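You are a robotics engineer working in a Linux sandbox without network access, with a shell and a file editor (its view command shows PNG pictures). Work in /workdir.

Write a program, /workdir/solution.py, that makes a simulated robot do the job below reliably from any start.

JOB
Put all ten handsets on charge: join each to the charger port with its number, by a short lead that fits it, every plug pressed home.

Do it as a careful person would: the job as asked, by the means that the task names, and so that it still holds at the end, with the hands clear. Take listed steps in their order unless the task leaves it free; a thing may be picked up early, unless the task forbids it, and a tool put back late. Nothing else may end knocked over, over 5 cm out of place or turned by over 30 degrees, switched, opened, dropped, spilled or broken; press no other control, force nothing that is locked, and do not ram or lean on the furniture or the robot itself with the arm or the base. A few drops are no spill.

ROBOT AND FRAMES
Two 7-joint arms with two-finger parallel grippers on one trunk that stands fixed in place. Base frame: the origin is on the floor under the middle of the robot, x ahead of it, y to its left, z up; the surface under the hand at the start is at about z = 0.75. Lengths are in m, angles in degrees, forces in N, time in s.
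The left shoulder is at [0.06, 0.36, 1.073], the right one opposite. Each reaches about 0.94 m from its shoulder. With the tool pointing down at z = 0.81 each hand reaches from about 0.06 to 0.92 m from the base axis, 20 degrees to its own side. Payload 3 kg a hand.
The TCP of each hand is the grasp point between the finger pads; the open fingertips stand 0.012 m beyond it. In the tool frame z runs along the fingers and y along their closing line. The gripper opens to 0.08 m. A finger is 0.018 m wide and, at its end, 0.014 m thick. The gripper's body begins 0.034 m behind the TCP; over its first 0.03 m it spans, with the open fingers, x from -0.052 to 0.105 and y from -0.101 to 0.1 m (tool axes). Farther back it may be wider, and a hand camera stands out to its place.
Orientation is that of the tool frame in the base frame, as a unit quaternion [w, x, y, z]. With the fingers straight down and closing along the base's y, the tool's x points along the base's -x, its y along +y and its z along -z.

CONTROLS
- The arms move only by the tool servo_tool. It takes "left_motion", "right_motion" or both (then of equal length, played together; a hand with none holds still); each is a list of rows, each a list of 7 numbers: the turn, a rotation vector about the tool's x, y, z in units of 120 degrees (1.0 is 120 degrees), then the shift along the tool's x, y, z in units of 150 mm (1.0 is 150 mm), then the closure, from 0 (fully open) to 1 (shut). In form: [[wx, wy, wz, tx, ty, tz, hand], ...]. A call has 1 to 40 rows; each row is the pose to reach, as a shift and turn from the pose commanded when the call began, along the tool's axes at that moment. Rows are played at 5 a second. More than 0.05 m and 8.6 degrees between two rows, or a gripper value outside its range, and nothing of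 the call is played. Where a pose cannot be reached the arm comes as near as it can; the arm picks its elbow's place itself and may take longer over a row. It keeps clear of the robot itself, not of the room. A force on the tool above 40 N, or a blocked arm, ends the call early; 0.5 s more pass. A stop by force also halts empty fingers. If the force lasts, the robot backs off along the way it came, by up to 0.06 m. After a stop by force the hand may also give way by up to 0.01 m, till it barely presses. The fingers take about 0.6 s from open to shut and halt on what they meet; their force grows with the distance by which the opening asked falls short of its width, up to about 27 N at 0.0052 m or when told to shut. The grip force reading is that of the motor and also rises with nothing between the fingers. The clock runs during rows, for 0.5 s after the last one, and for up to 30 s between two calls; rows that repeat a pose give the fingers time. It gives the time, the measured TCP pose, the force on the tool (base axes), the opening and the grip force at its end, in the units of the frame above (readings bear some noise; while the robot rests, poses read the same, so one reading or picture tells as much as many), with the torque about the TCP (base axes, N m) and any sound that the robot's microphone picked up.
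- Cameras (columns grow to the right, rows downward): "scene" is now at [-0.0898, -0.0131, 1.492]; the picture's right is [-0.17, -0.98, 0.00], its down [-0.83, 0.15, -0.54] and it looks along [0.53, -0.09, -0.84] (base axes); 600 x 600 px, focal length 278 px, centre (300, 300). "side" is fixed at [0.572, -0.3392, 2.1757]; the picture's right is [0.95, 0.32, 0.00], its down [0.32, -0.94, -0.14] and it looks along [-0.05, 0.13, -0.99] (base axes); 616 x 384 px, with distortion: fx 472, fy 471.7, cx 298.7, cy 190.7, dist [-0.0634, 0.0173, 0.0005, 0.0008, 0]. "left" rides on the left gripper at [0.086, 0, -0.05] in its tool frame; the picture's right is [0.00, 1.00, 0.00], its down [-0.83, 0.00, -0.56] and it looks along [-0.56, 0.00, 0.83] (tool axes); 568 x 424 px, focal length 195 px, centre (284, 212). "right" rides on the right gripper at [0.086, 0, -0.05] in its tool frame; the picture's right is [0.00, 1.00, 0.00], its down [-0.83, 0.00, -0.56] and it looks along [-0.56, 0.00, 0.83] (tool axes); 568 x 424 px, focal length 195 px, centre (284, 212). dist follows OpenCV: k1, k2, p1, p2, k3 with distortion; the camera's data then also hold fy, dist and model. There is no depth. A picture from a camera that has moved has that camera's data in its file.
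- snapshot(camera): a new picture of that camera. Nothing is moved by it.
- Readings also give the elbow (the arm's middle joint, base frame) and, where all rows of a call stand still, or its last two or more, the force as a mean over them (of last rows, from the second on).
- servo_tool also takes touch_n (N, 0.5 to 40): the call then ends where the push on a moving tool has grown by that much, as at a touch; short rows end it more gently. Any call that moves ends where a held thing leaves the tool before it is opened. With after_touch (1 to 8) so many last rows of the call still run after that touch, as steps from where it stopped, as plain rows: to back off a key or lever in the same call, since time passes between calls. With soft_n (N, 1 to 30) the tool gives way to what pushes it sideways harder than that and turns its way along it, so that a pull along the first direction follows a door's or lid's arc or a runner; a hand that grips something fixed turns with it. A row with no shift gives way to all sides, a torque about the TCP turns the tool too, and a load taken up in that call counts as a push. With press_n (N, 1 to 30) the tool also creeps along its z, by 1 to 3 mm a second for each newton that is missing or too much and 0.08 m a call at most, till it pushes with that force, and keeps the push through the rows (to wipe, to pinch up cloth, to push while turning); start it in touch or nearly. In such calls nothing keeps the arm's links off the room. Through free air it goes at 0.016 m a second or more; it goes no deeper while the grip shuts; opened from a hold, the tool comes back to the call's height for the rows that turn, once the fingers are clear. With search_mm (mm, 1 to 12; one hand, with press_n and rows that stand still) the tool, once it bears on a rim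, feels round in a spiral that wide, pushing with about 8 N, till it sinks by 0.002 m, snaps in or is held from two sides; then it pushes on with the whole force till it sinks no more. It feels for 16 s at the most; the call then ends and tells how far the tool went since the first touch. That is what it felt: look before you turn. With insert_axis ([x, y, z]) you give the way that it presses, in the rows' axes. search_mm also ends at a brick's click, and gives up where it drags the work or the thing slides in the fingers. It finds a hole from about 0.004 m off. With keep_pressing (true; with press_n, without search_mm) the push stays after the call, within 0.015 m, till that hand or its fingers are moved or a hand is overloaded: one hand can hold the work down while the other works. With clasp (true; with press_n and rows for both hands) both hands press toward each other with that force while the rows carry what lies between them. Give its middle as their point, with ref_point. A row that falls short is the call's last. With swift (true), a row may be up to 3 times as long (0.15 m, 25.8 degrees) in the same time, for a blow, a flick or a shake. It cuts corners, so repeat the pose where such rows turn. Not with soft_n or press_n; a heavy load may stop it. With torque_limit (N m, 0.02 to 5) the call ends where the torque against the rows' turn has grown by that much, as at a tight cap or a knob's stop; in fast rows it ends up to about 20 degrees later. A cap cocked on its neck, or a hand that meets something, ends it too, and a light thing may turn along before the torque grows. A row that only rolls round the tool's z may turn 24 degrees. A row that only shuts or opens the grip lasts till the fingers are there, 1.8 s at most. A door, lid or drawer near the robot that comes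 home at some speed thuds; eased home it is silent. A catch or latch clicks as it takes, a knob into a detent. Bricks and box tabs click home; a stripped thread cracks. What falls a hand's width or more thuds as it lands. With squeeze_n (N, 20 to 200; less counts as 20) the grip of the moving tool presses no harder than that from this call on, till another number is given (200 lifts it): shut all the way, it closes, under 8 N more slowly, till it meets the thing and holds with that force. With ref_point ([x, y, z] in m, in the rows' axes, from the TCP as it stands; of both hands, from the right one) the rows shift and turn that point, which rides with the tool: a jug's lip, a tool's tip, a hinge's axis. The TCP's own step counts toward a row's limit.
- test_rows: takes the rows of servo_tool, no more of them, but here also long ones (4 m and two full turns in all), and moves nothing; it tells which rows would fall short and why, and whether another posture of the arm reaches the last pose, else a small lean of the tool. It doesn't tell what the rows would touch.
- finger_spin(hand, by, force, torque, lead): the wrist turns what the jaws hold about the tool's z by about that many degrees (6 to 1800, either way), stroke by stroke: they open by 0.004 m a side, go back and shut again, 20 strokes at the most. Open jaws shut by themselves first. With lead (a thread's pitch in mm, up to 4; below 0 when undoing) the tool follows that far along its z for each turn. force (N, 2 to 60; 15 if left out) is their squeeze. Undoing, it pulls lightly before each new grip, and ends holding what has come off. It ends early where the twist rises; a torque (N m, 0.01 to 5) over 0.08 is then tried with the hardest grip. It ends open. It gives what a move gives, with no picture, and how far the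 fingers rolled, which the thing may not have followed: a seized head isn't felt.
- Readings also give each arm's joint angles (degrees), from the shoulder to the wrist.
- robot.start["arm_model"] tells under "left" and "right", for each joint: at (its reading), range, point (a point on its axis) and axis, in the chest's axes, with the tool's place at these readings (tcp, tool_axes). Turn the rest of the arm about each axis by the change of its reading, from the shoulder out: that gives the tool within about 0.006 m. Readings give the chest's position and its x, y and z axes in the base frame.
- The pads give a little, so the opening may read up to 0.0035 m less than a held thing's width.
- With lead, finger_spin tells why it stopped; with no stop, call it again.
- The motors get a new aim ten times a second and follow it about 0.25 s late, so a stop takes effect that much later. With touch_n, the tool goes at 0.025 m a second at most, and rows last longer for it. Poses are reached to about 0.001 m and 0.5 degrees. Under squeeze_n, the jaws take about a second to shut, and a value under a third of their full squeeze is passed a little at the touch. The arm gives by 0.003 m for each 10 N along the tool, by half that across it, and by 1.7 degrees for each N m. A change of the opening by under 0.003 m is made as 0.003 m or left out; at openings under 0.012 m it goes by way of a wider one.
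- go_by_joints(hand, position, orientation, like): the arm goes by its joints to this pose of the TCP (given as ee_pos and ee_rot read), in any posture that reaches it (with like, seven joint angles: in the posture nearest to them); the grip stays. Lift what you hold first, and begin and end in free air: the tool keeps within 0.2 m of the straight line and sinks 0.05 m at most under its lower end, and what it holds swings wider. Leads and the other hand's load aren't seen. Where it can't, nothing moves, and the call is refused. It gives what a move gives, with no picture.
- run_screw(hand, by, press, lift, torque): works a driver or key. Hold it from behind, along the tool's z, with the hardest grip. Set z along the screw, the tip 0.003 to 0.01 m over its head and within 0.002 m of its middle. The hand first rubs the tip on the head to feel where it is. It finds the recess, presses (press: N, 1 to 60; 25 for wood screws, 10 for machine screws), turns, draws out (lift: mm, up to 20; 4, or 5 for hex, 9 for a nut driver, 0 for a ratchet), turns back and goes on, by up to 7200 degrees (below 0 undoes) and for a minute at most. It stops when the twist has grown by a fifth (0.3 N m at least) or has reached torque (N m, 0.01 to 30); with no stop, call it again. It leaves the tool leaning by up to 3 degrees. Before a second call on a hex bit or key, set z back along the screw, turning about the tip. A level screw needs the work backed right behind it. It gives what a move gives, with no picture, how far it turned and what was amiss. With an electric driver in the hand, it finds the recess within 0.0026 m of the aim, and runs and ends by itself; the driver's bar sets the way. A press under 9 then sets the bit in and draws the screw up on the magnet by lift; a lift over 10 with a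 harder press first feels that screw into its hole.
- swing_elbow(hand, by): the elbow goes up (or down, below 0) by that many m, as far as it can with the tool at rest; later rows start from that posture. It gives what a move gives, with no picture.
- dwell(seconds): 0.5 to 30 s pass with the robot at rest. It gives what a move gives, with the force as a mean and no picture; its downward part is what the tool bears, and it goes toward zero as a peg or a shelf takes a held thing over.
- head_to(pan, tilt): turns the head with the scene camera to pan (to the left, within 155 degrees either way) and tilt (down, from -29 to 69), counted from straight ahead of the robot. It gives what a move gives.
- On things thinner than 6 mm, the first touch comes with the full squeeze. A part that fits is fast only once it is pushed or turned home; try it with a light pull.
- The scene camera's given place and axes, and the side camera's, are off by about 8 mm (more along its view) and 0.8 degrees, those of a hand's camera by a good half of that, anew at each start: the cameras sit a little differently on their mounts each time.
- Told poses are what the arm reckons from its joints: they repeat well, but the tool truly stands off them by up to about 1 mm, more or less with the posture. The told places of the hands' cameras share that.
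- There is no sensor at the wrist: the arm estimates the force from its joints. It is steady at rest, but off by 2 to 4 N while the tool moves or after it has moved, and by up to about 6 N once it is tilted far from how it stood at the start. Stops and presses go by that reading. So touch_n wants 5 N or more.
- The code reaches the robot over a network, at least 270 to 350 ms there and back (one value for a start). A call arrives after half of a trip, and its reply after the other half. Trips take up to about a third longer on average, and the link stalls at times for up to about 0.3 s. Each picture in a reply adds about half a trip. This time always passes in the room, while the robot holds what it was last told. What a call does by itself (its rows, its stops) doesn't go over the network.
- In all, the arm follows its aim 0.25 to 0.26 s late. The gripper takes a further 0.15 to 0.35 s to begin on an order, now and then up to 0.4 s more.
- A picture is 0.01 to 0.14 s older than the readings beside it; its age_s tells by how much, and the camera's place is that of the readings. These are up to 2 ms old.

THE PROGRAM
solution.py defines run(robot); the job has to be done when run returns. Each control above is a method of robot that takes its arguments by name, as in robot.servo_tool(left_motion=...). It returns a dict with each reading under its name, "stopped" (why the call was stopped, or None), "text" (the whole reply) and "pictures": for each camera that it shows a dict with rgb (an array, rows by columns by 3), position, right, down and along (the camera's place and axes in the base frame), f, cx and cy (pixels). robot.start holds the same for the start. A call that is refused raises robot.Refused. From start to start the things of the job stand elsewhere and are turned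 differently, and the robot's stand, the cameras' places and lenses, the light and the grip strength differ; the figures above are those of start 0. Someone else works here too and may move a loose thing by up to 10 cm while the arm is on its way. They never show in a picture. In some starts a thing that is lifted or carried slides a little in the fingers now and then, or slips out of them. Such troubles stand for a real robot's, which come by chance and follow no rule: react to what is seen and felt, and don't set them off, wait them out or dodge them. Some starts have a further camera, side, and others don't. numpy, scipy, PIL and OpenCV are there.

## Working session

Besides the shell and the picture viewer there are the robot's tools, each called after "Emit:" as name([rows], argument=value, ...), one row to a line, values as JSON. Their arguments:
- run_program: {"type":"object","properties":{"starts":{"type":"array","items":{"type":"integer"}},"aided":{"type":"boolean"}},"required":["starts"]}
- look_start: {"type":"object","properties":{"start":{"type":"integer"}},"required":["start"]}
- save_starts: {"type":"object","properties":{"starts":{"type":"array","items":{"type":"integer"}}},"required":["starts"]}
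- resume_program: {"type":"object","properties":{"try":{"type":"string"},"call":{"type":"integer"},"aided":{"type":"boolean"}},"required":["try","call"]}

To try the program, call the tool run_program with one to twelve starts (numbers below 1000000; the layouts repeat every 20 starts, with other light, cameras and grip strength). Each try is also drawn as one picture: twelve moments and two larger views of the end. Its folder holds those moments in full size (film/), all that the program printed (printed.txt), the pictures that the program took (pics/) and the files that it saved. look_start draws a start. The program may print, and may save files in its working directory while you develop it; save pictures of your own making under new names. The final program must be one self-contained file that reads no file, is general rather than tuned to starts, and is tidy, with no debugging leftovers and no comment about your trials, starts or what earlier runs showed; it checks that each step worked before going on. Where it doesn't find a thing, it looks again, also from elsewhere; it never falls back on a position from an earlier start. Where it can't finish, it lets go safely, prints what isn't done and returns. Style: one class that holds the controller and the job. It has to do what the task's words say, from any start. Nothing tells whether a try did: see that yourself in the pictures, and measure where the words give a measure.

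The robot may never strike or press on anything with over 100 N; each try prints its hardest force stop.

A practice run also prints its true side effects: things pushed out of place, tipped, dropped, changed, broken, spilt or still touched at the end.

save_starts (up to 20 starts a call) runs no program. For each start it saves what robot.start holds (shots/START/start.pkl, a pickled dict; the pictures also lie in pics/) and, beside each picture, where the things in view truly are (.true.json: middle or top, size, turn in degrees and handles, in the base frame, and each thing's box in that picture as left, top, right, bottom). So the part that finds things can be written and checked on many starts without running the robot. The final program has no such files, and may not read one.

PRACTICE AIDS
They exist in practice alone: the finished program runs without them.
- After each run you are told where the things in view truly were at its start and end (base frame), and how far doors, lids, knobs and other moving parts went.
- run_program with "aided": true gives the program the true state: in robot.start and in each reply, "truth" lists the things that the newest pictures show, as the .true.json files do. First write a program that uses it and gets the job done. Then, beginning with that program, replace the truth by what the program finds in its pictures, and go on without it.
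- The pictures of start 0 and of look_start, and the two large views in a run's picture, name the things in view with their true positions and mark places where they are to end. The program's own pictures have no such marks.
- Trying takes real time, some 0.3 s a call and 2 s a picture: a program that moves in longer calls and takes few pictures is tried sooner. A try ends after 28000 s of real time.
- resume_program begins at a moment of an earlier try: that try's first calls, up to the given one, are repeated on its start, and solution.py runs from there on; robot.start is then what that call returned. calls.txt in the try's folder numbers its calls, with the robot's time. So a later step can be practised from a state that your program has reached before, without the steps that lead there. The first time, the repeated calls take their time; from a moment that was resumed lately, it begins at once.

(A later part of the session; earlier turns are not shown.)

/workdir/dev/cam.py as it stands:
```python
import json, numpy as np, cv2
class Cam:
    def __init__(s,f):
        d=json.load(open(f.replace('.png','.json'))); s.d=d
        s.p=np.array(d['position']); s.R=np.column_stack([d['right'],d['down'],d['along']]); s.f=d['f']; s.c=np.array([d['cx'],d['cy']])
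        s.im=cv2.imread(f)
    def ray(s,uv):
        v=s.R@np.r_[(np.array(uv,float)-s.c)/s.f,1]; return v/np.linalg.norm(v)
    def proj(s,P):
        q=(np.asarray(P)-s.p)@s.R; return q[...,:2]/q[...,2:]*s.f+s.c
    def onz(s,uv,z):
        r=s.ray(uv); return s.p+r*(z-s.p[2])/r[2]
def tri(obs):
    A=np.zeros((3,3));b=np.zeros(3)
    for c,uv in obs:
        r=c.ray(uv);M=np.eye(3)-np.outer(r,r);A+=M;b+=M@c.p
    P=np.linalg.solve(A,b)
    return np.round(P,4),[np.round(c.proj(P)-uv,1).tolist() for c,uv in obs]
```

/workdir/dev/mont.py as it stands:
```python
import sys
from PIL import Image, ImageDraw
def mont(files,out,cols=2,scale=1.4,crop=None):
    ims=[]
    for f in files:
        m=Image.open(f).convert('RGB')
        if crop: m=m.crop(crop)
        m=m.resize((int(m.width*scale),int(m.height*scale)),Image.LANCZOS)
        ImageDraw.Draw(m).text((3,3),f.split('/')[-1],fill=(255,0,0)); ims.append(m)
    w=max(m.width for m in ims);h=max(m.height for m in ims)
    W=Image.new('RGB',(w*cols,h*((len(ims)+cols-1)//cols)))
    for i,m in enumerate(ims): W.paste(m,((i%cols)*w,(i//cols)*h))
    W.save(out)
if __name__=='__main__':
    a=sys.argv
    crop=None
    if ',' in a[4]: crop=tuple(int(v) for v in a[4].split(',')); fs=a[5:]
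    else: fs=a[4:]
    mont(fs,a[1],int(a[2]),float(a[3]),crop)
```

Emit:
run_program(starts=[1,3,4,7,8,13])

```text
start 1: the program ran to its end; ended at 46 s after 28 calls; force stops 0; side effects: none; picture: runs/009_start1/film.png
truly, at the start (base frame, m): short white lead middle [0.577, 0.189, 0.753]; wide white plug middle [0.587, 0.1, 0.754], turned -139.0 degrees; narrow white plug middle [0.626, 0.114, 0.753], turned -115.0 degrees; short black lead middle [0.304, -0.416, 0.755]; wide black plug middle [0.291, -0.324, 0.754], turned 75.0 degrees; round-pin black plug middle [0.332, -0.335, 0.754], turned -113.0 degrees; short white lead middle [0.553, 0.194, 0.754]; wide white plug middle [0.492, 0.127, 0.754], turned -133.0 degrees; narrow white plug middle [0.527, 0.111, 0.754], turned -121.0 degrees; short white lead middle [0.256, 0.25, 0.752]; wide white plug middle [0.276, 0.163, 0.754], turned -64.0 degrees; narrow white plug middle [0.314, 0.182, 0.753], turned 148.0 degrees; short black lead middle [0.65, -0.512, 0.752]; wide black plug middle [0.629, -0.424, 0.754], turned 90.0 degrees; round-pin black plug middle [0.671, -0.424, 0.754], turned -105.0 degrees; short white lead middle [0.506, -0.582, 0.752]
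truly, at the end (base frame, m): short white lead middle [0.577, 0.189, 0.753]; wide white plug middle [0.587, 0.1, 0.754], turned -139.0 degrees; narrow white plug middle [0.626, 0.114, 0.753], turned -115.0 degrees; short black lead middle [0.304, -0.416, 0.755]; wide black plug middle [0.291, -0.324, 0.754], turned 75.0 degrees; round-pin black plug middle [0.332, -0.335, 0.754], turned -113.0 degrees; short white lead middle [0.553, 0.194, 0.754]; wide white plug middle [0.492, 0.127, 0.754], turned -133.0 degrees; narrow white plug middle [0.527, 0.111, 0.754], turned -121.0 degrees; short white lead middle [0.256, 0.25, 0.752]; wide white plug middle [0.276, 0.163, 0.754], turned -64.0 degrees; narrow white plug middle [0.314, 0.182, 0.753], turned 148.0 degrees; short black lead middle [0.65, -0.512, 0.752]; wide black plug middle [0.629, -0.424, 0.754], turned 90.0 degrees; round-pin black plug middle [0.671, -0.424, 0.754], turned -105.0 degrees; short white lead middle [0.506, -0.582, 0.752]
 deg 0.27 F [0.4, 2.0, -0.2] w 0.08 q [6.1, -2.5, 23.6, 133.7, -3.4, 64.1, -13.6]
[snapshot sim None real 0.7] stopped=None pics=['right']
[servo_tool sim 13.3 real 1.9] stopped=None pics=[]
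    right 12 err mm [-0.2  0.   0.2] deg 0.53 F [-0.6, 1.1, 2.7] w 0.08 q [9.1, 0.3, 25.3, 132.7, 19.9, 51.8, 66.9]
[snapshot sim None real 0.9] stopped=None pics=['right']
[servo_tool sim 18.1 real 2.3] stopped=None pics=[]
    right 17 err mm [ 0.7 -0.6 -0.4] deg 0.49 F [0.8, 0.0, 2.2] w 0.08 q [7.0, -3.1, 23.1, 135.1, -11.8, 54.7, -53.1]
[snapshot sim None real 0.8] stopped=None pics=['right']
[servo_tool sim 20.6 real 1.2] stopped=None pics=[]
    right 6 err mm [-2.1  0.6  0.1] deg 0.77 F [-0.4, 1.8, 1.5] w 0.08 q [-3.3, -9.7, 15.5, 151.7, -39.3, 52.9, -49.3]
[snapshot sim None real 0.7] stopped=None pics=['right']
[servo_tool sim 24.4 real 1.8] stopped=None pics=[]
    right 12 err mm [ 0.8  1.  -0.5] deg 0.53 F [1.1, -0.3, 0.9] w 0.08 q [-10.2, -32.9, 10.1, 153.5, 5.8, 58.9, -4.7]
[servo_tool sim 28.1 real 1.9] stopped=None pics=[]
    left 11 err mm [0.7 0.6 1. ] deg 0.0 F [0.0, 1.2, -0.1] w 0.08 q [34.7, 10.8, 17.8, 116.0, -4.1, 53.7, 54.7]
[snapshot sim None real 0.6] stopped=None pics=['left']
[servo_tool sim 31.1 real 1.5] stopped=None pics=[]
    left 4 err mm [-0.5 -0.6 -0.4] deg 0.02 F [-0.3, -0.1, -0.6] w 0.08 q [30.3, 30.0, 15.4, 91.4, 9.8, 77.6, 41.3]
[snapshot sim None real 1.0] stopped=None pics=['left']
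[servo_tool sim 33.7 real 1.7] stopped=None pics=[]
    left 6 err mm [-0.4 -0.2 -0.5] deg 0.18 F [0.3, 0.5, 0.4] w 0.08 q [39.0, 21.5, 11.3, 105.0, 14.9, 53.6, 85.7]
[snapshot sim None real 0.8] stopped=None pics=['left']
[servo_tool sim 37.5 real 2.5] stopped=None pics=[]
    left 12 err mm [ 0.3 -0.2  0.1] deg 0.28 F [0.4, -0.8, 0.1] w 0.08 q [29.8, 18.2, 18.1, 106.8, -5.3, 72.0, 4.9]
[snapshot sim None real 1.1] stopped=None pics=['left']
[servo_tool sim 40.2 real 1.4] stopped=None pics=[]
    left 6 err mm [ 0.1  0.5 -0.4] deg 0.23 F [0.5, 0.4, 0.5] w 0.08 q [27.2, 18.4, 21.5, 107.2, -16.4, 66.1, -33.5]
[snapshot sim None real 0.9] stopped=None pics=['left']
[servo_tool sim 42.3 real 1.9] stopped=None pics=[]
    left 4 err mm [-0.3  0.6  0.7] deg 0.4 F [-1.2, 0.4, -0.5] w 0.08 q [27.2, 13.0, 17.9, 121.8, -28.1, 73.9, -29.8]
[snapshot sim None real 0.9] stopped=None pics=['left']
[servo_tool sim 46.1 real 4.0] stopped=None pics=[]
    left 12 err mm [-0.7 -2.   0.1] deg 0.26 F [-0.6, -0.1, 0.1] w 0.08 q [8.8, -35.8, 1.4, 155.8, 1.1, 59.8, 9.5]

start 3: the program ran to its end; ended at 48 s after 28 calls; force stops 0; side effects: none; picture: runs/009_start3/film.png
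truly, at the start (base frame, m): short white lead middle [0.542, 0.193, 0.753]; wide white plug middle [0.548, 0.101, 0.754], turned -37.0 degrees; narrow white plug middle [0.586, 0.119, 0.753], turned -50.0 degrees; short black lead middle [0.346, -0.429, 0.752]; wide black plug middle [0.317, -0.358, 0.754], turned 101.0 degrees; round-pin black plug middle [0.354, -0.337, 0.754], turned -108.0 degrees; short white lead middle [0.478, 0.259, 0.752]; wide white plug middle [0.475, 0.169, 0.754], turned -78.0 degrees; narrow white plug middle [0.516, 0.178, 0.753], turned 107.0 degrees; short white lead middle [0.386, 0.065, 0.752]; wide white plug middle [0.323, 0.002, 0.754], turned -122.0 degrees; narrow white plug middle [0.358, -0.02, 0.753], turned 62.0 degrees; short black lead middle [0.594, -0.455, 0.753]; wide black plug middle [0.608, -0.365, 0.754], turned 60.0 degrees; round-pin black plug middle [0.644, -0.386, 0.754], turned -174.0 degrees; short white lead middle [0.6, -0.557, 0.752]
truly, at the end (base frame, m): short white lead middle [0.542, 0.193, 0.753]; wide white plug middle [0.548, 0.101, 0.754], turned -37.0 degrees; narrow white plug middle [0.586, 0.119, 0.753], turned -50.0 degrees; short black lead middle [0.346, -0.429, 0.752]; wide black plug middle [0.317, -0.358, 0.754], turned 101.0 degrees; round-pin black plug middle [0.354, -0.337, 0.754], turned -108.0 degrees; short white lead middle [0.478, 0.259, 0.752]; wide white plug middle [0.475, 0.169, 0.754], turned -78.0 degrees; narrow white plug middle [0.516, 0.178, 0.753], turned 107.0 degrees; short white lead middle [0.386, 0.065, 0.752]; wide white plug middle [0.323, 0.002, 0.754], turned -122.0 degrees; narrow white plug middle [0.358, -0.02, 0.753], turned 62.0 degrees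; short black lead middle [0.594, -0.455, 0.753]; wide black plug middle [0.608, -0.365, 0.754], turned 60.0 degrees; round-pin black plug middle [0.644, -0.386, 0.754], turned -174.0 degrees; short white lead middle [0.6, -0.557, 0.752]
1 F [-0.6, 0.4, -1.7] w 0.08 q [9.8, -2.4, 19.8, 133.5, -3.5, 64.5, -13.5]
[snapshot sim None real 0.7] stopped=None pics=['right']
[servo_tool sim 14.0 real 1.9] stopped=None pics=[]
    right 12 err mm [-0.5  0.4  0.2] deg 0.13 F [-1.7, -0.3, -1.3] w 0.08 q [12.6, 0.3, 21.9, 132.7, 20.0, 51.7, 66.5]
[snapshot sim None real 0.9] stopped=None pics=['right']
[servo_tool sim 18.8 real 2.5] stopped=None pics=[]
    right 17 err mm [ 1.  -0.7  0.3] deg 0.39 F [-1.7, -0.5, -0.3] w 0.08 q [10.2, -3.1, 19.9, 134.9, -12.1, 54.9, -52.7]
[snapshot sim None real 0.8] stopped=None pics=['right']
[servo_tool sim 21.6 real 1.5] stopped=None pics=[]
    right 6 err mm [-0.9  0.1 -1.3] deg 0.46 F [-1.3, -0.4, 0.1] w 0.08 q [-0.4, -9.3, 12.5, 151.6, -40.4, 52.9, -48.7]
[snapshot sim None real 0.6] stopped=None pics=['right']
[servo_tool sim 25.4 real 1.9] stopped=None pics=[]
    right 12 err mm [-0.2  1.1 -0.8] deg 0.16 F [-0.5, 0.4, 0.4] w 0.08 q [-7.0, -32.7, 7.0, 153.6, 4.2, 58.9, -3.3]
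[servo_tool sim 29.3 real 2.3] stopped=None pics=[]
    left 11 err mm [-0.3  1.4  0.4] deg 0.0 F [-0.3, 0.8, 0.4] w 0.08 q [27.3, 11.3, 25.6, 116.3, -6.0, 53.7, 56.0]
[snapshot sim None real 0.7] stopped=None pics=['left']
[servo_tool sim 31.7 real 1.1] stopped=None pics=[]
    left 4 err mm [-0.3  0.5  0.4] deg 0.25 F [1.3, -0.7, -1.5] w 0.08 q [22.3, 31.1, 25.1, 92.0, 5.2, 76.7, 44.0]
[snapshot sim None real 1.4] stopped=None pics=['left']
[servo_tool sim 35.1 real 2.6] stopped=None pics=[]
    left 6 err mm [-0.2 -1.5 -1.1] deg 0.16 F [-0.9, -0.9, 0.4] w 0.08 q [31.1, 22.6, 20.2, 104.8, 10.3, 53.0, 88.6]
[snapshot sim None real 0.8] stopped=None pics=['left']
[servo_tool sim 38.9 real 3.6] stopped=None pics=[]
    left 12 err mm [ 0.5 -0.3  0.1] deg 0.26 F [1.6, 0.2, 0.5] w 0.08 q [21.2, 19.4, 27.5, 106.7, -8.2, 72.3, 6.9]
[snapshot sim None real 1.2] stopped=None pics=['left']
[servo_tool sim 41.5 real 2.2] stopped=None pics=[]
    left 6 err mm [-0.3 -0.2 -0.2] deg 0.17 F [0.1, 0.9, 0.8] w 0.08 q [18.9, 19.9, 30.9, 106.8, -19.7, 67.1, -31.4]
[snapshot sim None real 0.9] stopped=None pics=['left']
[servo_tool sim 43.7 real 2.4] stopped=None pics=[]
    left 4 err mm [0.3 0.  0.8] deg 0.42 F [0.6, -0.8, -0.9] w 0.08 q [18.9, 14.2, 26.7, 121.2, -30.3, 75.4, -27.7]
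[snapshot sim None real 1.0] stopped=None pics=['left']
[servo_tool sim 47.6 real 3.7] stopped=None pics=[]
    left 12 err mm [ 0.4  0.7 -0.6] deg 0.54 F [0.5, -0.3, -0.6] w 0.08 q [1.7, -35.8, 7.8, 155.7, 5.5, 59.8, 5.0]

start 4: the program ran to its end; ended at 46 s after 28 calls; force stops 0; side effects: none; picture: runs/009_start4/film.png
truly, at the start (base frame, m): short white lead middle [0.648, 0.159, 0.752]; wide white plug middle [0.627, 0.072, 0.754], turned -90.0 degrees; narrow white plug middle [0.669, 0.072, 0.753], turned 93.0 degrees; short black lead middle [0.333, -0.407, 0.752]; wide black plug middle [0.287, -0.329, 0.754], turned 107.0 degrees; round-pin black plug middle [0.327, -0.317, 0.754], turned -75.0 degrees; short white lead middle [0.469, 0.213, 0.752]; wide white plug middle [0.458, 0.124, 0.754], turned -84.0 degrees; narrow white plug middle [0.5, 0.129, 0.753], turned 99.0 degrees; short white lead middle [0.27, 0.164, 0.752]; wide white plug middle [0.289, 0.077, 0.754], turned -64.0 degrees; narrow white plug middle [0.327, 0.095, 0.753], turned 119.0 degrees; short black lead middle [0.626, -0.52, 0.753]; wide black plug middle [0.615, -0.429, 0.754], turned 84.0 degrees; round-pin black plug middle [0.657, -0.436, 0.754], turned -16.0 degrees; short white lead middle [0.59, -0.52, 0.753]
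truly, at the end (base frame, m): short white lead middle [0.648, 0.159, 0.752]; wide white plug middle [0.627, 0.072, 0.754], turned -90.0 degrees; narrow white plug middle [0.669, 0.072, 0.753], turned 93.0 degrees; short black lead middle [0.333, -0.407, 0.752]; wide black plug middle [0.287, -0.329, 0.754], turned 107.0 degrees; round-pin black plug middle [0.327, -0.317, 0.754], turned -75.0 degrees; short white lead middle [0.469, 0.213, 0.752]; wide white plug middle [0.458, 0.124, 0.754], turned -84.0 degrees; narrow white plug middle [0.5, 0.129, 0.753], turned 99.0 degrees; short white lead middle [0.27, 0.164, 0.752]; wide white plug middle [0.289, 0.077, 0.754], turned -64.0 degrees; narrow white plug middle [0.327, 0.095, 0.753], turned 119.0 degrees; short black lead middle [0.626, -0.52, 0.753]; wide black plug middle [0.615, -0.429, 0.754], turned 84.0 degrees; round-pin black plug middle [0.657, -0.436, 0.754], turned -16.0 degrees; short white lead middle [0.59, -0.52, 0.753]
q [10.9, -2.8, 19.0, 134.0, -3.8, 64.0, -12.9]
[snapshot sim None real 1.0] stopped=None pics=['right']
[servo_tool sim 14.0 real 3.1] stopped=None pics=[]
    right 12 err mm [ 0.6  0.  -0.3] deg 0.23 F [-2.9, 0.1, -0.1] w 0.0801 q [13.4, 0.6, 20.9, 132.5, 20.0, 51.8, 66.4]
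[snapshot sim None real 0.7] stopped=None pics=['right']
[servo_tool sim 18.7 real 4.4] stopped=None pics=[]
    right 17 err mm [-0.1  0.  -0.3] deg 0.17 F [-1.8, 0.1, 1.9] w 0.0801 q [11.0, -3.1, 19.2, 135.0, -12.0, 54.9, -52.5]
[snapshot sim None real 1.1] stopped=None pics=['right']
[servo_tool sim 21.2 real 1.9] stopped=None pics=[]
    right 6 err mm [-0.8 -0.  -0.1] deg 0.4 F [-0.2, -1.6, -0.7] w 0.0801 q [0.3, -9.4, 11.7, 151.6, -40.5, 53.0, -48.7]
[snapshot sim None real 0.8] stopped=None pics=['right']
[servo_tool sim 24.9 real 3.3] stopped=None pics=[]
    right 12 err mm [ 0.4 -0.3 -0.3] deg 0.34 F [-0.5, -0.9, 0.7] w 0.0801 q [-6.4, -32.6, 6.2, 153.5, 3.6, 58.8, -3.0]
[servo_tool sim 28.6 real 3.7] stopped=None pics=[]
    left 11 err mm [-0.5  0.2  0.2] deg 0.0 F [-0.5, -0.6, -0.3] w 0.0801 q [25.1, 11.6, 28.0, 116.1, -6.7, 53.8, 56.6]
[snapshot sim None real 1.0] stopped=None pics=['left']
[servo_tool sim 31.5 real 2.6] stopped=None pics=[]
    left 4 err mm [ 0.3 -0.4 -0.5] deg 0.28 F [-1.6, -0.2, -1.3] w 0.0801 q [20.8, 32.3, 27.2, 91.0, 3.6, 77.5, 45.1]
[snapshot sim None real 1.3] stopped=None pics=['left']
[servo_tool sim 34.0 real 1.8] stopped=None pics=[]
    left 6 err mm [ 0.2 -0.2  0.6] deg 0.33 F [-1.8, 0.5, -0.1] w 0.0801 q [29.1, 22.4, 22.3, 105.3, 9.5, 52.6, 89.3]
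[snapshot sim None real 0.8] stopped=None pics=['left']
[servo_tool sim 37.7 real 3.2] stopped=None pics=[]
    left 12 err mm [ 0.4  0.5 -0. ] deg 0.32 F [-0.1, 0.8, -0.8] w 0.0801 q [19.4, 19.6, 29.6, 107.0, -9.1, 72.1, 7.6]
[snapshot sim None real 1.1] stopped=None pics=['left']
[servo_tool sim 40.2 real 1.8] stopped=None pics=[]
    left 6 err mm [-0.4  0.2 -0.4] deg 0.47 F [0.0, 1.1, -0.4] w 0.0801 q [16.8, 20.3, 33.1, 106.9, -20.3, 67.1, -31.4]
[snapshot sim None real 0.8] stopped=None pics=['left']
[servo_tool sim 42.3 real 1.5] stopped=None pics=[]
    left 4 err mm [-0.5 -0.2  0.8] deg 0.65 F [-0.7, -0.3, 0.0] w 0.0801 q [17.0, 14.1, 28.8, 121.6, -30.6, 75.1, -27.3]
[snapshot sim None real 0.9] stopped=None pics=['left']
[servo_tool sim 46.0 real 3.2] stopped=None pics=[]
    left 12 err mm [-0.2 -1.6  1.2] deg 0.54 F [0.0, 1.0, -1.7] w 0.0801 q [-1.2, -36.1, 11.1, 155.3, 7.1, 60.7, 4.6]

start 7: the program ran to its end; ended at 45 s after 28 calls; force stops 0; side effects: none; picture: runs/009_start7/film.png
truly, at the start (base frame, m): short white lead middle [0.552, 0.292, 0.752]; wide white plug middle [0.519, 0.208, 0.754], turned 101.0 degrees; narrow white plug middle [0.561, 0.203, 0.753], turned -34.0 degrees; short black lead middle [0.271, -0.498, 0.752]; wide black plug middle [0.299, -0.411, 0.754], turned 59.0 degrees; round-pin black plug middle [0.335, -0.433, 0.754], turned -137.0 degrees; short white lead middle [0.468, 0.219, 0.752]; wide white plug middle [0.456, 0.13, 0.754], turned -84.0 degrees; narrow white plug middle [0.498, 0.135, 0.753], turned 99.0 degrees; short white lead middle [0.292, 0.189, 0.752]; wide white plug middle [0.269, 0.103, 0.754], turned -91.0 degrees; narrow white plug middle [0.311, 0.102, 0.753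], turned 127.0 degrees; short black lead middle [0.615, -0.436, 0.752]; wide black plug middle [0.606, -0.342, 0.754], turned -60.0 degrees; round-pin black plug middle [0.644, -0.362, 0.754], turned -130.0 degrees; short white lead middle [0.521, -0.525, 0.753]
truly, at the end (base frame, m): short white lead middle [0.552, 0.292, 0.752]; wide white plug middle [0.519, 0.208, 0.754], turned 101.0 degrees; narrow white plug middle [0.561, 0.203, 0.753], turned -34.0 degrees; short black lead middle [0.271, -0.498, 0.752]; wide black plug middle [0.299, -0.411, 0.754], turned 59.0 degrees; round-pin black plug middle [0.335, -0.433, 0.754], turned -137.0 degrees; short white lead middle [0.468, 0.219, 0.752]; wide white plug middle [0.456, 0.13, 0.754], turned -84.0 degrees; narrow white plug middle [0.498, 0.135, 0.753], turned 99.0 degrees; short white lead middle [0.292, 0.189, 0.752]; wide white plug middle [0.269, 0.103, 0.754], turned -91.0 degrees; narrow white plug middle [0.311, 0.102, 0.753], turned 127.0 degrees; short black lead middle [0.615, -0.436, 0.752]; wide black plug middle [0.606, -0.342, 0.754], turned -60.0 degrees; round-pin black plug middle [0.644, -0.362, 0.754], turned -130.0 degrees; short white lead middle [0.521, -0.525, 0.753]
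 w 0.0801 q [8.4, -2.6, 21.4, 133.6, -3.6, 64.4, -13.4]
[snapshot sim None real 0.8] stopped=None pics=['right']
[servo_tool sim 13.6 real 3.0] stopped=None pics=[]
    right 12 err mm [ 0.6 -0.6 -0.6] deg 0.4 F [1.7, -0.8, 0.1] w 0.0801 q [11.2, 0.5, 23.1, 132.6, 19.7, 51.7, 66.9]
[snapshot sim None real 1.0] stopped=None pics=['right']
[servo_tool sim 18.4 real 3.2] stopped=None pics=[]
    right 17 err mm [ 0.3 -0.1  0.3] deg 0.31 F [-0.9, 2.0, 2.2] w 0.0801 q [9.0, -3.2, 21.2, 135.1, -12.1, 54.8, -52.5]
[snapshot sim None real 0.7] stopped=None pics=['right']
[servo_tool sim 21.0 real 2.6] stopped=None pics=[]
    right 6 err mm [-1.  -0.  -0.8] deg 0.4 F [0.3, 2.6, -0.7] w 0.0801 q [-1.6, -9.2, 13.7, 151.5, -40.0, 53.1, -49.1]
[snapshot sim None real 0.9] stopped=None pics=['right']
[servo_tool sim 24.7 real 3.4] stopped=None pics=[]
    right 12 err mm [ 0.5  0.6 -0.7] deg 0.11 F [2.6, 2.4, -0.9] w 0.0801 q [-8.2, -32.6, 8.0, 153.4, 5.2, 59.0, -4.2]
[servo_tool sim 27.7 real 2.9] stopped=None pics=[]
    left 11 err mm [-1.4 -0.5  0.5] deg 0.26 F [-1.8, 2.1, -1.6] w 0.0801 q [30.2, 11.3, 22.9, 115.8, -5.5, 54.1, 56.0]
[snapshot sim None real 0.9] stopped=None pics=['left']
[servo_tool sim 29.9 real 2.0] stopped=None pics=[]
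    left 4 err mm [-0.2  0.2  0.7] deg 0.62 F [-2.1, 0.2, 1.0] w 0.0801 q [24.4, 30.9, 22.5, 91.5, 6.4, 77.2, 42.7]
[snapshot sim None real 1.1] stopped=None pics=['left']
[servo_tool sim 32.5 real 2.4] stopped=None pics=[]
    left 6 err mm [ 1.   0.2 -0.1] deg 0.67 F [-2.1, 2.0, 0.2] w 0.0801 q [33.3, 22.1, 17.7, 104.8, 11.5, 53.4, 88.4]
[snapshot sim None real 1.0] stopped=None pics=['left']
[servo_tool sim 36.3 real 4.1] stopped=None pics=[]
    left 12 err mm [ 1.  -0.1 -1.4] deg 0.73 F [-1.0, 0.3, 0.3] w 0.0801 q [23.5, 18.9, 24.9, 107.2, -7.4, 71.5, 6.0]
[snapshot sim None real 1.1] stopped=None pics=['left']
[servo_tool sim 38.9 real 1.9] stopped=None pics=[]
    left 6 err mm [-0.6  0.4  0.8] deg 0.45 F [-1.6, -0.8, 0.1] w 0.0801 q [21.2, 19.4, 28.2, 106.8, -18.7, 67.1, -31.9]
[snapshot sim None real 0.8] stopped=None pics=['left']
[servo_tool sim 41.1 real 1.9] stopped=None pics=[]
    left 4 err mm [ 0.   0.1 -0.6] deg 0.16 F [-2.4, -0.9, 1.4] w 0.0801 q [21.2, 13.8, 24.2, 121.6, -29.7, 74.6, -28.5]
[snapshot sim None real 0.8] stopped=None pics=['left']
[servo_tool sim 44.9 real 4.2] stopped=None pics=[]
    left 12 err mm [ 0.1 -0.8 -0.3] deg 0.47 F [-1.7, 0.3, 0.3] w 0.0801 q [3.8, -35.9, 6.0, 155.8, 4.4, 59.7, 6.6]

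start 8: the program ran to its end; ended at 49 s after 28 calls; force stops 0; side effects: none; picture: runs/009_start8/film.png
truly, at the start (base frame, m): short white lead middle [0.756, 0.183, 0.752]; wide white plug middle [0.734, 0.096, 0.754], turned -90.0 degrees; narrow white plug middle [0.776, 0.096, 0.753], turned 93.0 degrees; short black lead middle [0.482, -0.418, 0.754]; wide black plug middle [0.423, -0.352, 0.754], turned 111.0 degrees; round-pin black plug middle [0.459, -0.331, 0.754], turned -118.0 degrees; short white lead middle [0.608, 0.245, 0.752]; wide white plug middle [0.556, 0.172, 0.754], turned -112.0 degrees; narrow white plug middle [0.595, 0.156, 0.753], turned 71.0 degrees; short white lead middle [0.432, 0.098, 0.77]; wide white plug middle [0.397, 0.034, 0.754], turned -179.0 degrees; narrow white plug middle [0.437, 0.019, 0.753], turned -28.0 degrees; short black lead middle [0.755, -0.41, 0.752]; wide black plug middle [0.727, -0.324, 0.754], turned 92.0 degrees; round-pin black plug middle [0.769, -0.321, 0.754], turned -120.0 degrees; short white lead middle [0.721, -0.481, 0.752]
truly, at the end (base frame, m): short white lead middle [0.756, 0.183, 0.752]; wide white plug middle [0.734, 0.096, 0.754], turned -90.0 degrees; narrow white plug middle [0.776, 0.096, 0.753], turned 93.0 degrees; short black lead middle [0.482, -0.418, 0.754]; wide black plug middle [0.423, -0.352, 0.754], turned 111.0 degrees; round-pin black plug middle [0.459, -0.331, 0.754], turned -118.0 degrees; short white lead middle [0.608, 0.245, 0.752]; wide white plug middle [0.556, 0.172, 0.754], turned -112.0 degrees; narrow white plug middle [0.595, 0.156, 0.753], turned 71.0 degrees; short white lead middle [0.432, 0.098, 0.77]; wide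 white plug middle [0.397, 0.034, 0.754], turned -179.0 degrees; narrow white plug middle [0.437, 0.019, 0.753], turned -28.0 degrees; short black lead middle [0.755, -0.41, 0.752]; wide black plug middle [0.727, -0.324, 0.754], turned 92.0 degrees; round-pin black plug middle [0.769, -0.321, 0.754], turned -120.0 degrees; short white lead middle [0.721, -0.481, 0.752]
.7, 1.0] w 0.0799 q [11.3, -2.5, 18.4, 133.7, -3.9, 64.4, -13.1]
[snapshot sim None real 0.7] stopped=None pics=['right']
[servo_tool sim 14.3 real 2.2] stopped=None pics=[]
    right 12 err mm [ 0.4 -0.7  0.2] deg 0.24 F [1.3, -0.8, 0.7] w 0.0799 q [13.9, 0.4, 20.4, 132.6, 20.2, 51.9, 66.1]
[snapshot sim None real 1.0] stopped=None pics=['right']
[servo_tool sim 19.1 real 2.4] stopped=None pics=[]
    right 17 err mm [-0.1  0.6  0.9] deg 0.22 F [-0.5, -1.6, 0.2] w 0.0799 q [11.5, -3.2, 18.7, 135.0, -12.0, 55.0, -52.5]
[snapshot sim None real 0.7] stopped=None pics=['right']
[servo_tool sim 21.8 real 1.3] stopped=None pics=[]
    right 6 err mm [-0.9 -0.2 -0.6] deg 0.4 F [-0.2, 1.0, 0.7] w 0.0799 q [0.7, -9.4, 11.3, 151.7, -40.7, 52.9, -48.5]
[snapshot sim None real 0.7] stopped=None pics=['right']
[servo_tool sim 25.6 real 1.7] stopped=None pics=[]
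    right 12 err mm [ 0.9  0.4 -0.4] deg 0.49 F [0.8, -1.4, 0.5] w 0.0799 q [-4.5, -32.2, 4.5, 153.2, 2.6, 59.1, -1.7]
[servo_tool sim 29.5 real 2.5] stopped=None pics=[]
    left 11 err mm [0.7 0.4 0.3] deg 0.11 F [0.0, -1.3, 2.5] w 0.0799 q [27.9, 11.4, 25.0, 115.9, -5.9, 53.8, 55.9]
[snapshot sim None real 0.7] stopped=None pics=['left']
[servo_tool sim 32.6 real 1.5] stopped=None pics=[]
    left 4 err mm [-0.1 -0.1 -0.2] deg 0.31 F [0.6, -1.1, 2.2] w 0.0799 q [22.8, 31.2, 24.5, 91.7, 5.3, 76.8, 44.0]
[snapshot sim None real 1.3] stopped=None pics=['left']
[servo_tool sim 35.4 real 2.2] stopped=None pics=[]
    left 6 err mm [ 0.4 -0.4  0.3] deg 0.57 F [0.8, -0.7, 1.9] w 0.0799 q [31.5, 22.5, 19.7, 104.5, 10.6, 53.8, 88.8]
[snapshot sim None real 0.9] stopped=None pics=['left']
[servo_tool sim 39.5 real 4.1] stopped=None pics=[]
    left 12 err mm [0.2 0.1 0.5] deg 0.37 F [0.8, -1.5, 1.9] w 0.0799 q [21.9, 19.2, 26.9, 106.9, -8.2, 72.1, 7.1]
[snapshot sim None real 1.2] stopped=None pics=['left']
[servo_tool sim 42.2 real 2.7] stopped=None pics=[]
    left 6 err mm [-0.4  0.4 -1. ] deg 0.38 F [0.1, -0.3, 0.8] w 0.0799 q [19.3, 19.8, 30.3, 107.1, -19.3, 66.8, -31.6]
[snapshot sim None real 1.1] stopped=None pics=['left']
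[servo_tool sim 44.6 real 2.0] stopped=None pics=[]
    left 4 err mm [0.6 0.4 0.8] deg 0.49 F [1.7, -1.8, 1.5] w 0.0799 q [19.5, 13.9, 26.2, 121.5, -30.4, 75.0, -28.0]
[snapshot sim None real 1.2] stopped=None pics=['left']
[servo_tool sim 49.2 real 4.7] stopped=None pics=[]
    left 12 err mm [ 0.8 -0.2 -0.6] deg 0.28 F [-0.7, -0.3, 0.4] w 0.0799 q [2.1, -35.5, 7.5, 155.4, 5.2, 60.0, 5.7]

start 13: the program ran to its end; ended at 47 s after 28 calls; force stops 0; side effects: none; picture: runs/009_start13/film.png
truly, at the start (base frame, m): short white lead middle [0.769, 0.152, 0.752]; wide white plug middle [0.724, 0.076, 0.754], turned -113.0 degrees; narrow white plug middle [0.764, 0.062, 0.753], turned 69.0 degrees; short black lead middle [0.454, -0.532, 0.753]; wide black plug middle [0.393, -0.465, 0.755], turned 121.0 degrees; round-pin black plug middle [0.429, -0.446, 0.754], turned -27.0 degrees; short white lead middle [0.599, 0.205, 0.752]; wide white plug middle [0.584, 0.117, 0.754], turned -86.0 degrees; narrow white plug middle [0.626, 0.12, 0.753], turned 97.0 degrees; short white lead middle [0.366, 0.065, 0.752]; wide white plug middle [0.387, -0.022, 0.754], turned -63.0 degrees; narrow white plug middle [0.424, -0.003, 0.753], turned 122.0 degrees; short black lead middle [0.688, -0.632, 0.753]; wide black plug middle [0.668, -0.543, 0.754], turned 88.0 degrees; round-pin black plug middle [0.71, -0.544, 0.754], turned -6.0 degrees; short white lead middle [0.674, -0.564, 0.752]
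truly, at the end (base frame, m): short white lead middle [0.769, 0.152, 0.752]; wide white plug middle [0.724, 0.076, 0.754], turned -113.0 degrees; narrow white plug middle [0.764, 0.062, 0.753], turned 69.0 degrees; short black lead middle [0.454, -0.532, 0.753]; wide black plug middle [0.393, -0.465, 0.755], turned 121.0 degrees; round-pin black plug middle [0.429, -0.446, 0.754], turned -27.0 degrees; short white lead middle [0.599, 0.205, 0.752]; wide white plug middle [0.584, 0.117, 0.754], turned -86.0 degrees; narrow white plug middle [0.626, 0.12, 0.753], turned 97.0 degrees; short white lead middle [0.366, 0.065, 0.752]; wide white plug middle [0.387, -0.022, 0.754], turned -63.0 degrees; narrow white plug middle [0.424, -0.003, 0.753], turned 122.0 degrees; short black lead middle [0.688, -0.632, 0.753]; wide black plug middle [0.668, -0.543, 0.754], turned 88.0 degrees; round-pin black plug middle [0.71, -0.544, 0.754], turned -6.0 degrees; short white lead middle [0.674, -0.564, 0.752]
w 0.0799 q [7.4, -2.9, 22.2, 134.1, -3.6, 63.8, -13.7]
[snapshot sim None real 0.8] stopped=None pics=['right']
[servo_tool sim 13.6 real 2.0] stopped=None pics=[]
    right 12 err mm [ 0.2  0.4 -0.5] deg 0.63 F [-0.7, -0.6, -0.5] w 0.0799 q [10.4, 0.5, 24.1, 132.6, 20.0, 51.7, 66.9]
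[snapshot sim None real 0.7] stopped=None pics=['right']
[servo_tool sim 18.3 real 2.3] stopped=None pics=[]
    right 17 err mm [ 0.9 -0.4  0.4] deg 0.82 F [-0.7, 1.3, -0.1] w 0.0799 q [8.1, -3.1, 22.0, 135.0, -12.1, 54.7, -53.2]
[snapshot sim None real 0.8] stopped=None pics=['right']
[servo_tool sim 20.8 real 1.2] stopped=None pics=[]
    right 6 err mm [-1.5  0.8 -0.8] deg 0.59 F [-0.3, 1.7, 0.1] w 0.0799 q [-2.4, -9.6, 14.6, 151.8, -39.9, 52.6, -48.7]
[snapshot sim None real 0.7] stopped=None pics=['right']
[servo_tool sim 24.5 real 1.7] stopped=None pics=[]
    right 12 err mm [ 0.6  0.6 -0.5] deg 0.41 F [-0.1, 0.9, -0.1] w 0.0799 q [-9.2, -32.5, 8.9, 153.2, 5.5, 59.4, -4.2]
[servo_tool sim 28.3 real 2.2] stopped=None pics=[]
    left 11 err mm [0.3 0.6 0.2] deg 0.11 F [0.2, -1.3, 0.3] w 0.0799 q [25.8, 11.6, 27.2, 116.0, -6.6, 53.9, 56.5]
[snapshot sim None real 0.7] stopped=None pics=['left']
[servo_tool sim 31.1 real 1.4] stopped=None pics=[]
    left 4 err mm [-0.8 -1.7  0.7] deg 0.19 F [-1.1, -1.8, -0.8] w 0.0799 q [21.3, 31.8, 26.6, 91.4, 4.2, 77.0, 44.8]
[snapshot sim None real 0.8] stopped=None pics=['left']
[servo_tool sim 33.6 real 1.4] stopped=None pics=[]
    left 6 err mm [ 0.3  1.  -0.8] deg 0.19 F [0.2, 0.6, 0.0] w 0.0799 q [29.7, 22.5, 21.6, 105.1, 9.7, 53.0, 89.0]
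[snapshot sim None real 0.8] stopped=None pics=['left']
[servo_tool sim 37.4 real 2.1] stopped=None pics=[]
    left 12 err mm [-0.1 -0.5 -0. ] deg 0.36 F [-0.6, -2.4, 0.4] w 0.0799 q [20.0, 19.6, 29.0, 106.8, -8.8, 72.2, 7.3]
[snapshot sim None real 1.0] stopped=None pics=['left']
[servo_tool sim 40.7 real 3.3] stopped=None pics=[]
    left 6 err mm [ 0.5 -0.  -0.2] deg 0.36 F [0.0, -0.1, 0.4] w 0.0799 q [17.6, 20.2, 32.2, 106.8, -20.4, 67.2, -30.7]
[snapshot sim None real 0.9] stopped=None pics=['left']
[servo_tool sim 42.8 real 2.1] stopped=None pics=[]
    left 4 err mm [0.9 1.3 0.1] deg 0.31 F [-0.3, -0.4, 2.2] w 0.0799 q [17.4, 14.1, 28.1, 121.5, -30.5, 75.1, -27.8]
[snapshot sim None real 1.0] stopped=None pics=['left']
[servo_tool sim 46.6 real 3.8] stopped=None pics=[]
    left 12 err mm [-0.4 -0.8  0.7] deg 0.23 F [-0.5, 0.4, 1.2] w 0.0799 q [-0.4, -36.0, 10.2, 155.4, 6.8, 60.4, 4.2]
```

```bash
ls /workdir/runs
```

```text
002_start1
003_start0
004_start0
005_start0
006_start0
007_start0
008_start0
009_start1
009_start13
009_start3
009_start4
009_start7
009_start8
```

```bash
cd /workdir
python3 - <<'EOF'
import pickle,numpy as np,cv2
ims=[]
for s in (1,3,7,8,13,4):
    for n in('7_right','13_left'):
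        ims.append(pickle.load(open(f'runs/009_start{s}/{n}.pkl','rb'))['rgb'])
W=np.vstack([np.hstack(ims[i:i+3]) for i in range(0,12,3)])
cv2.imwrite('tmp/m.png',W[...,::-1])
EOF
```

```text
(no output)
```

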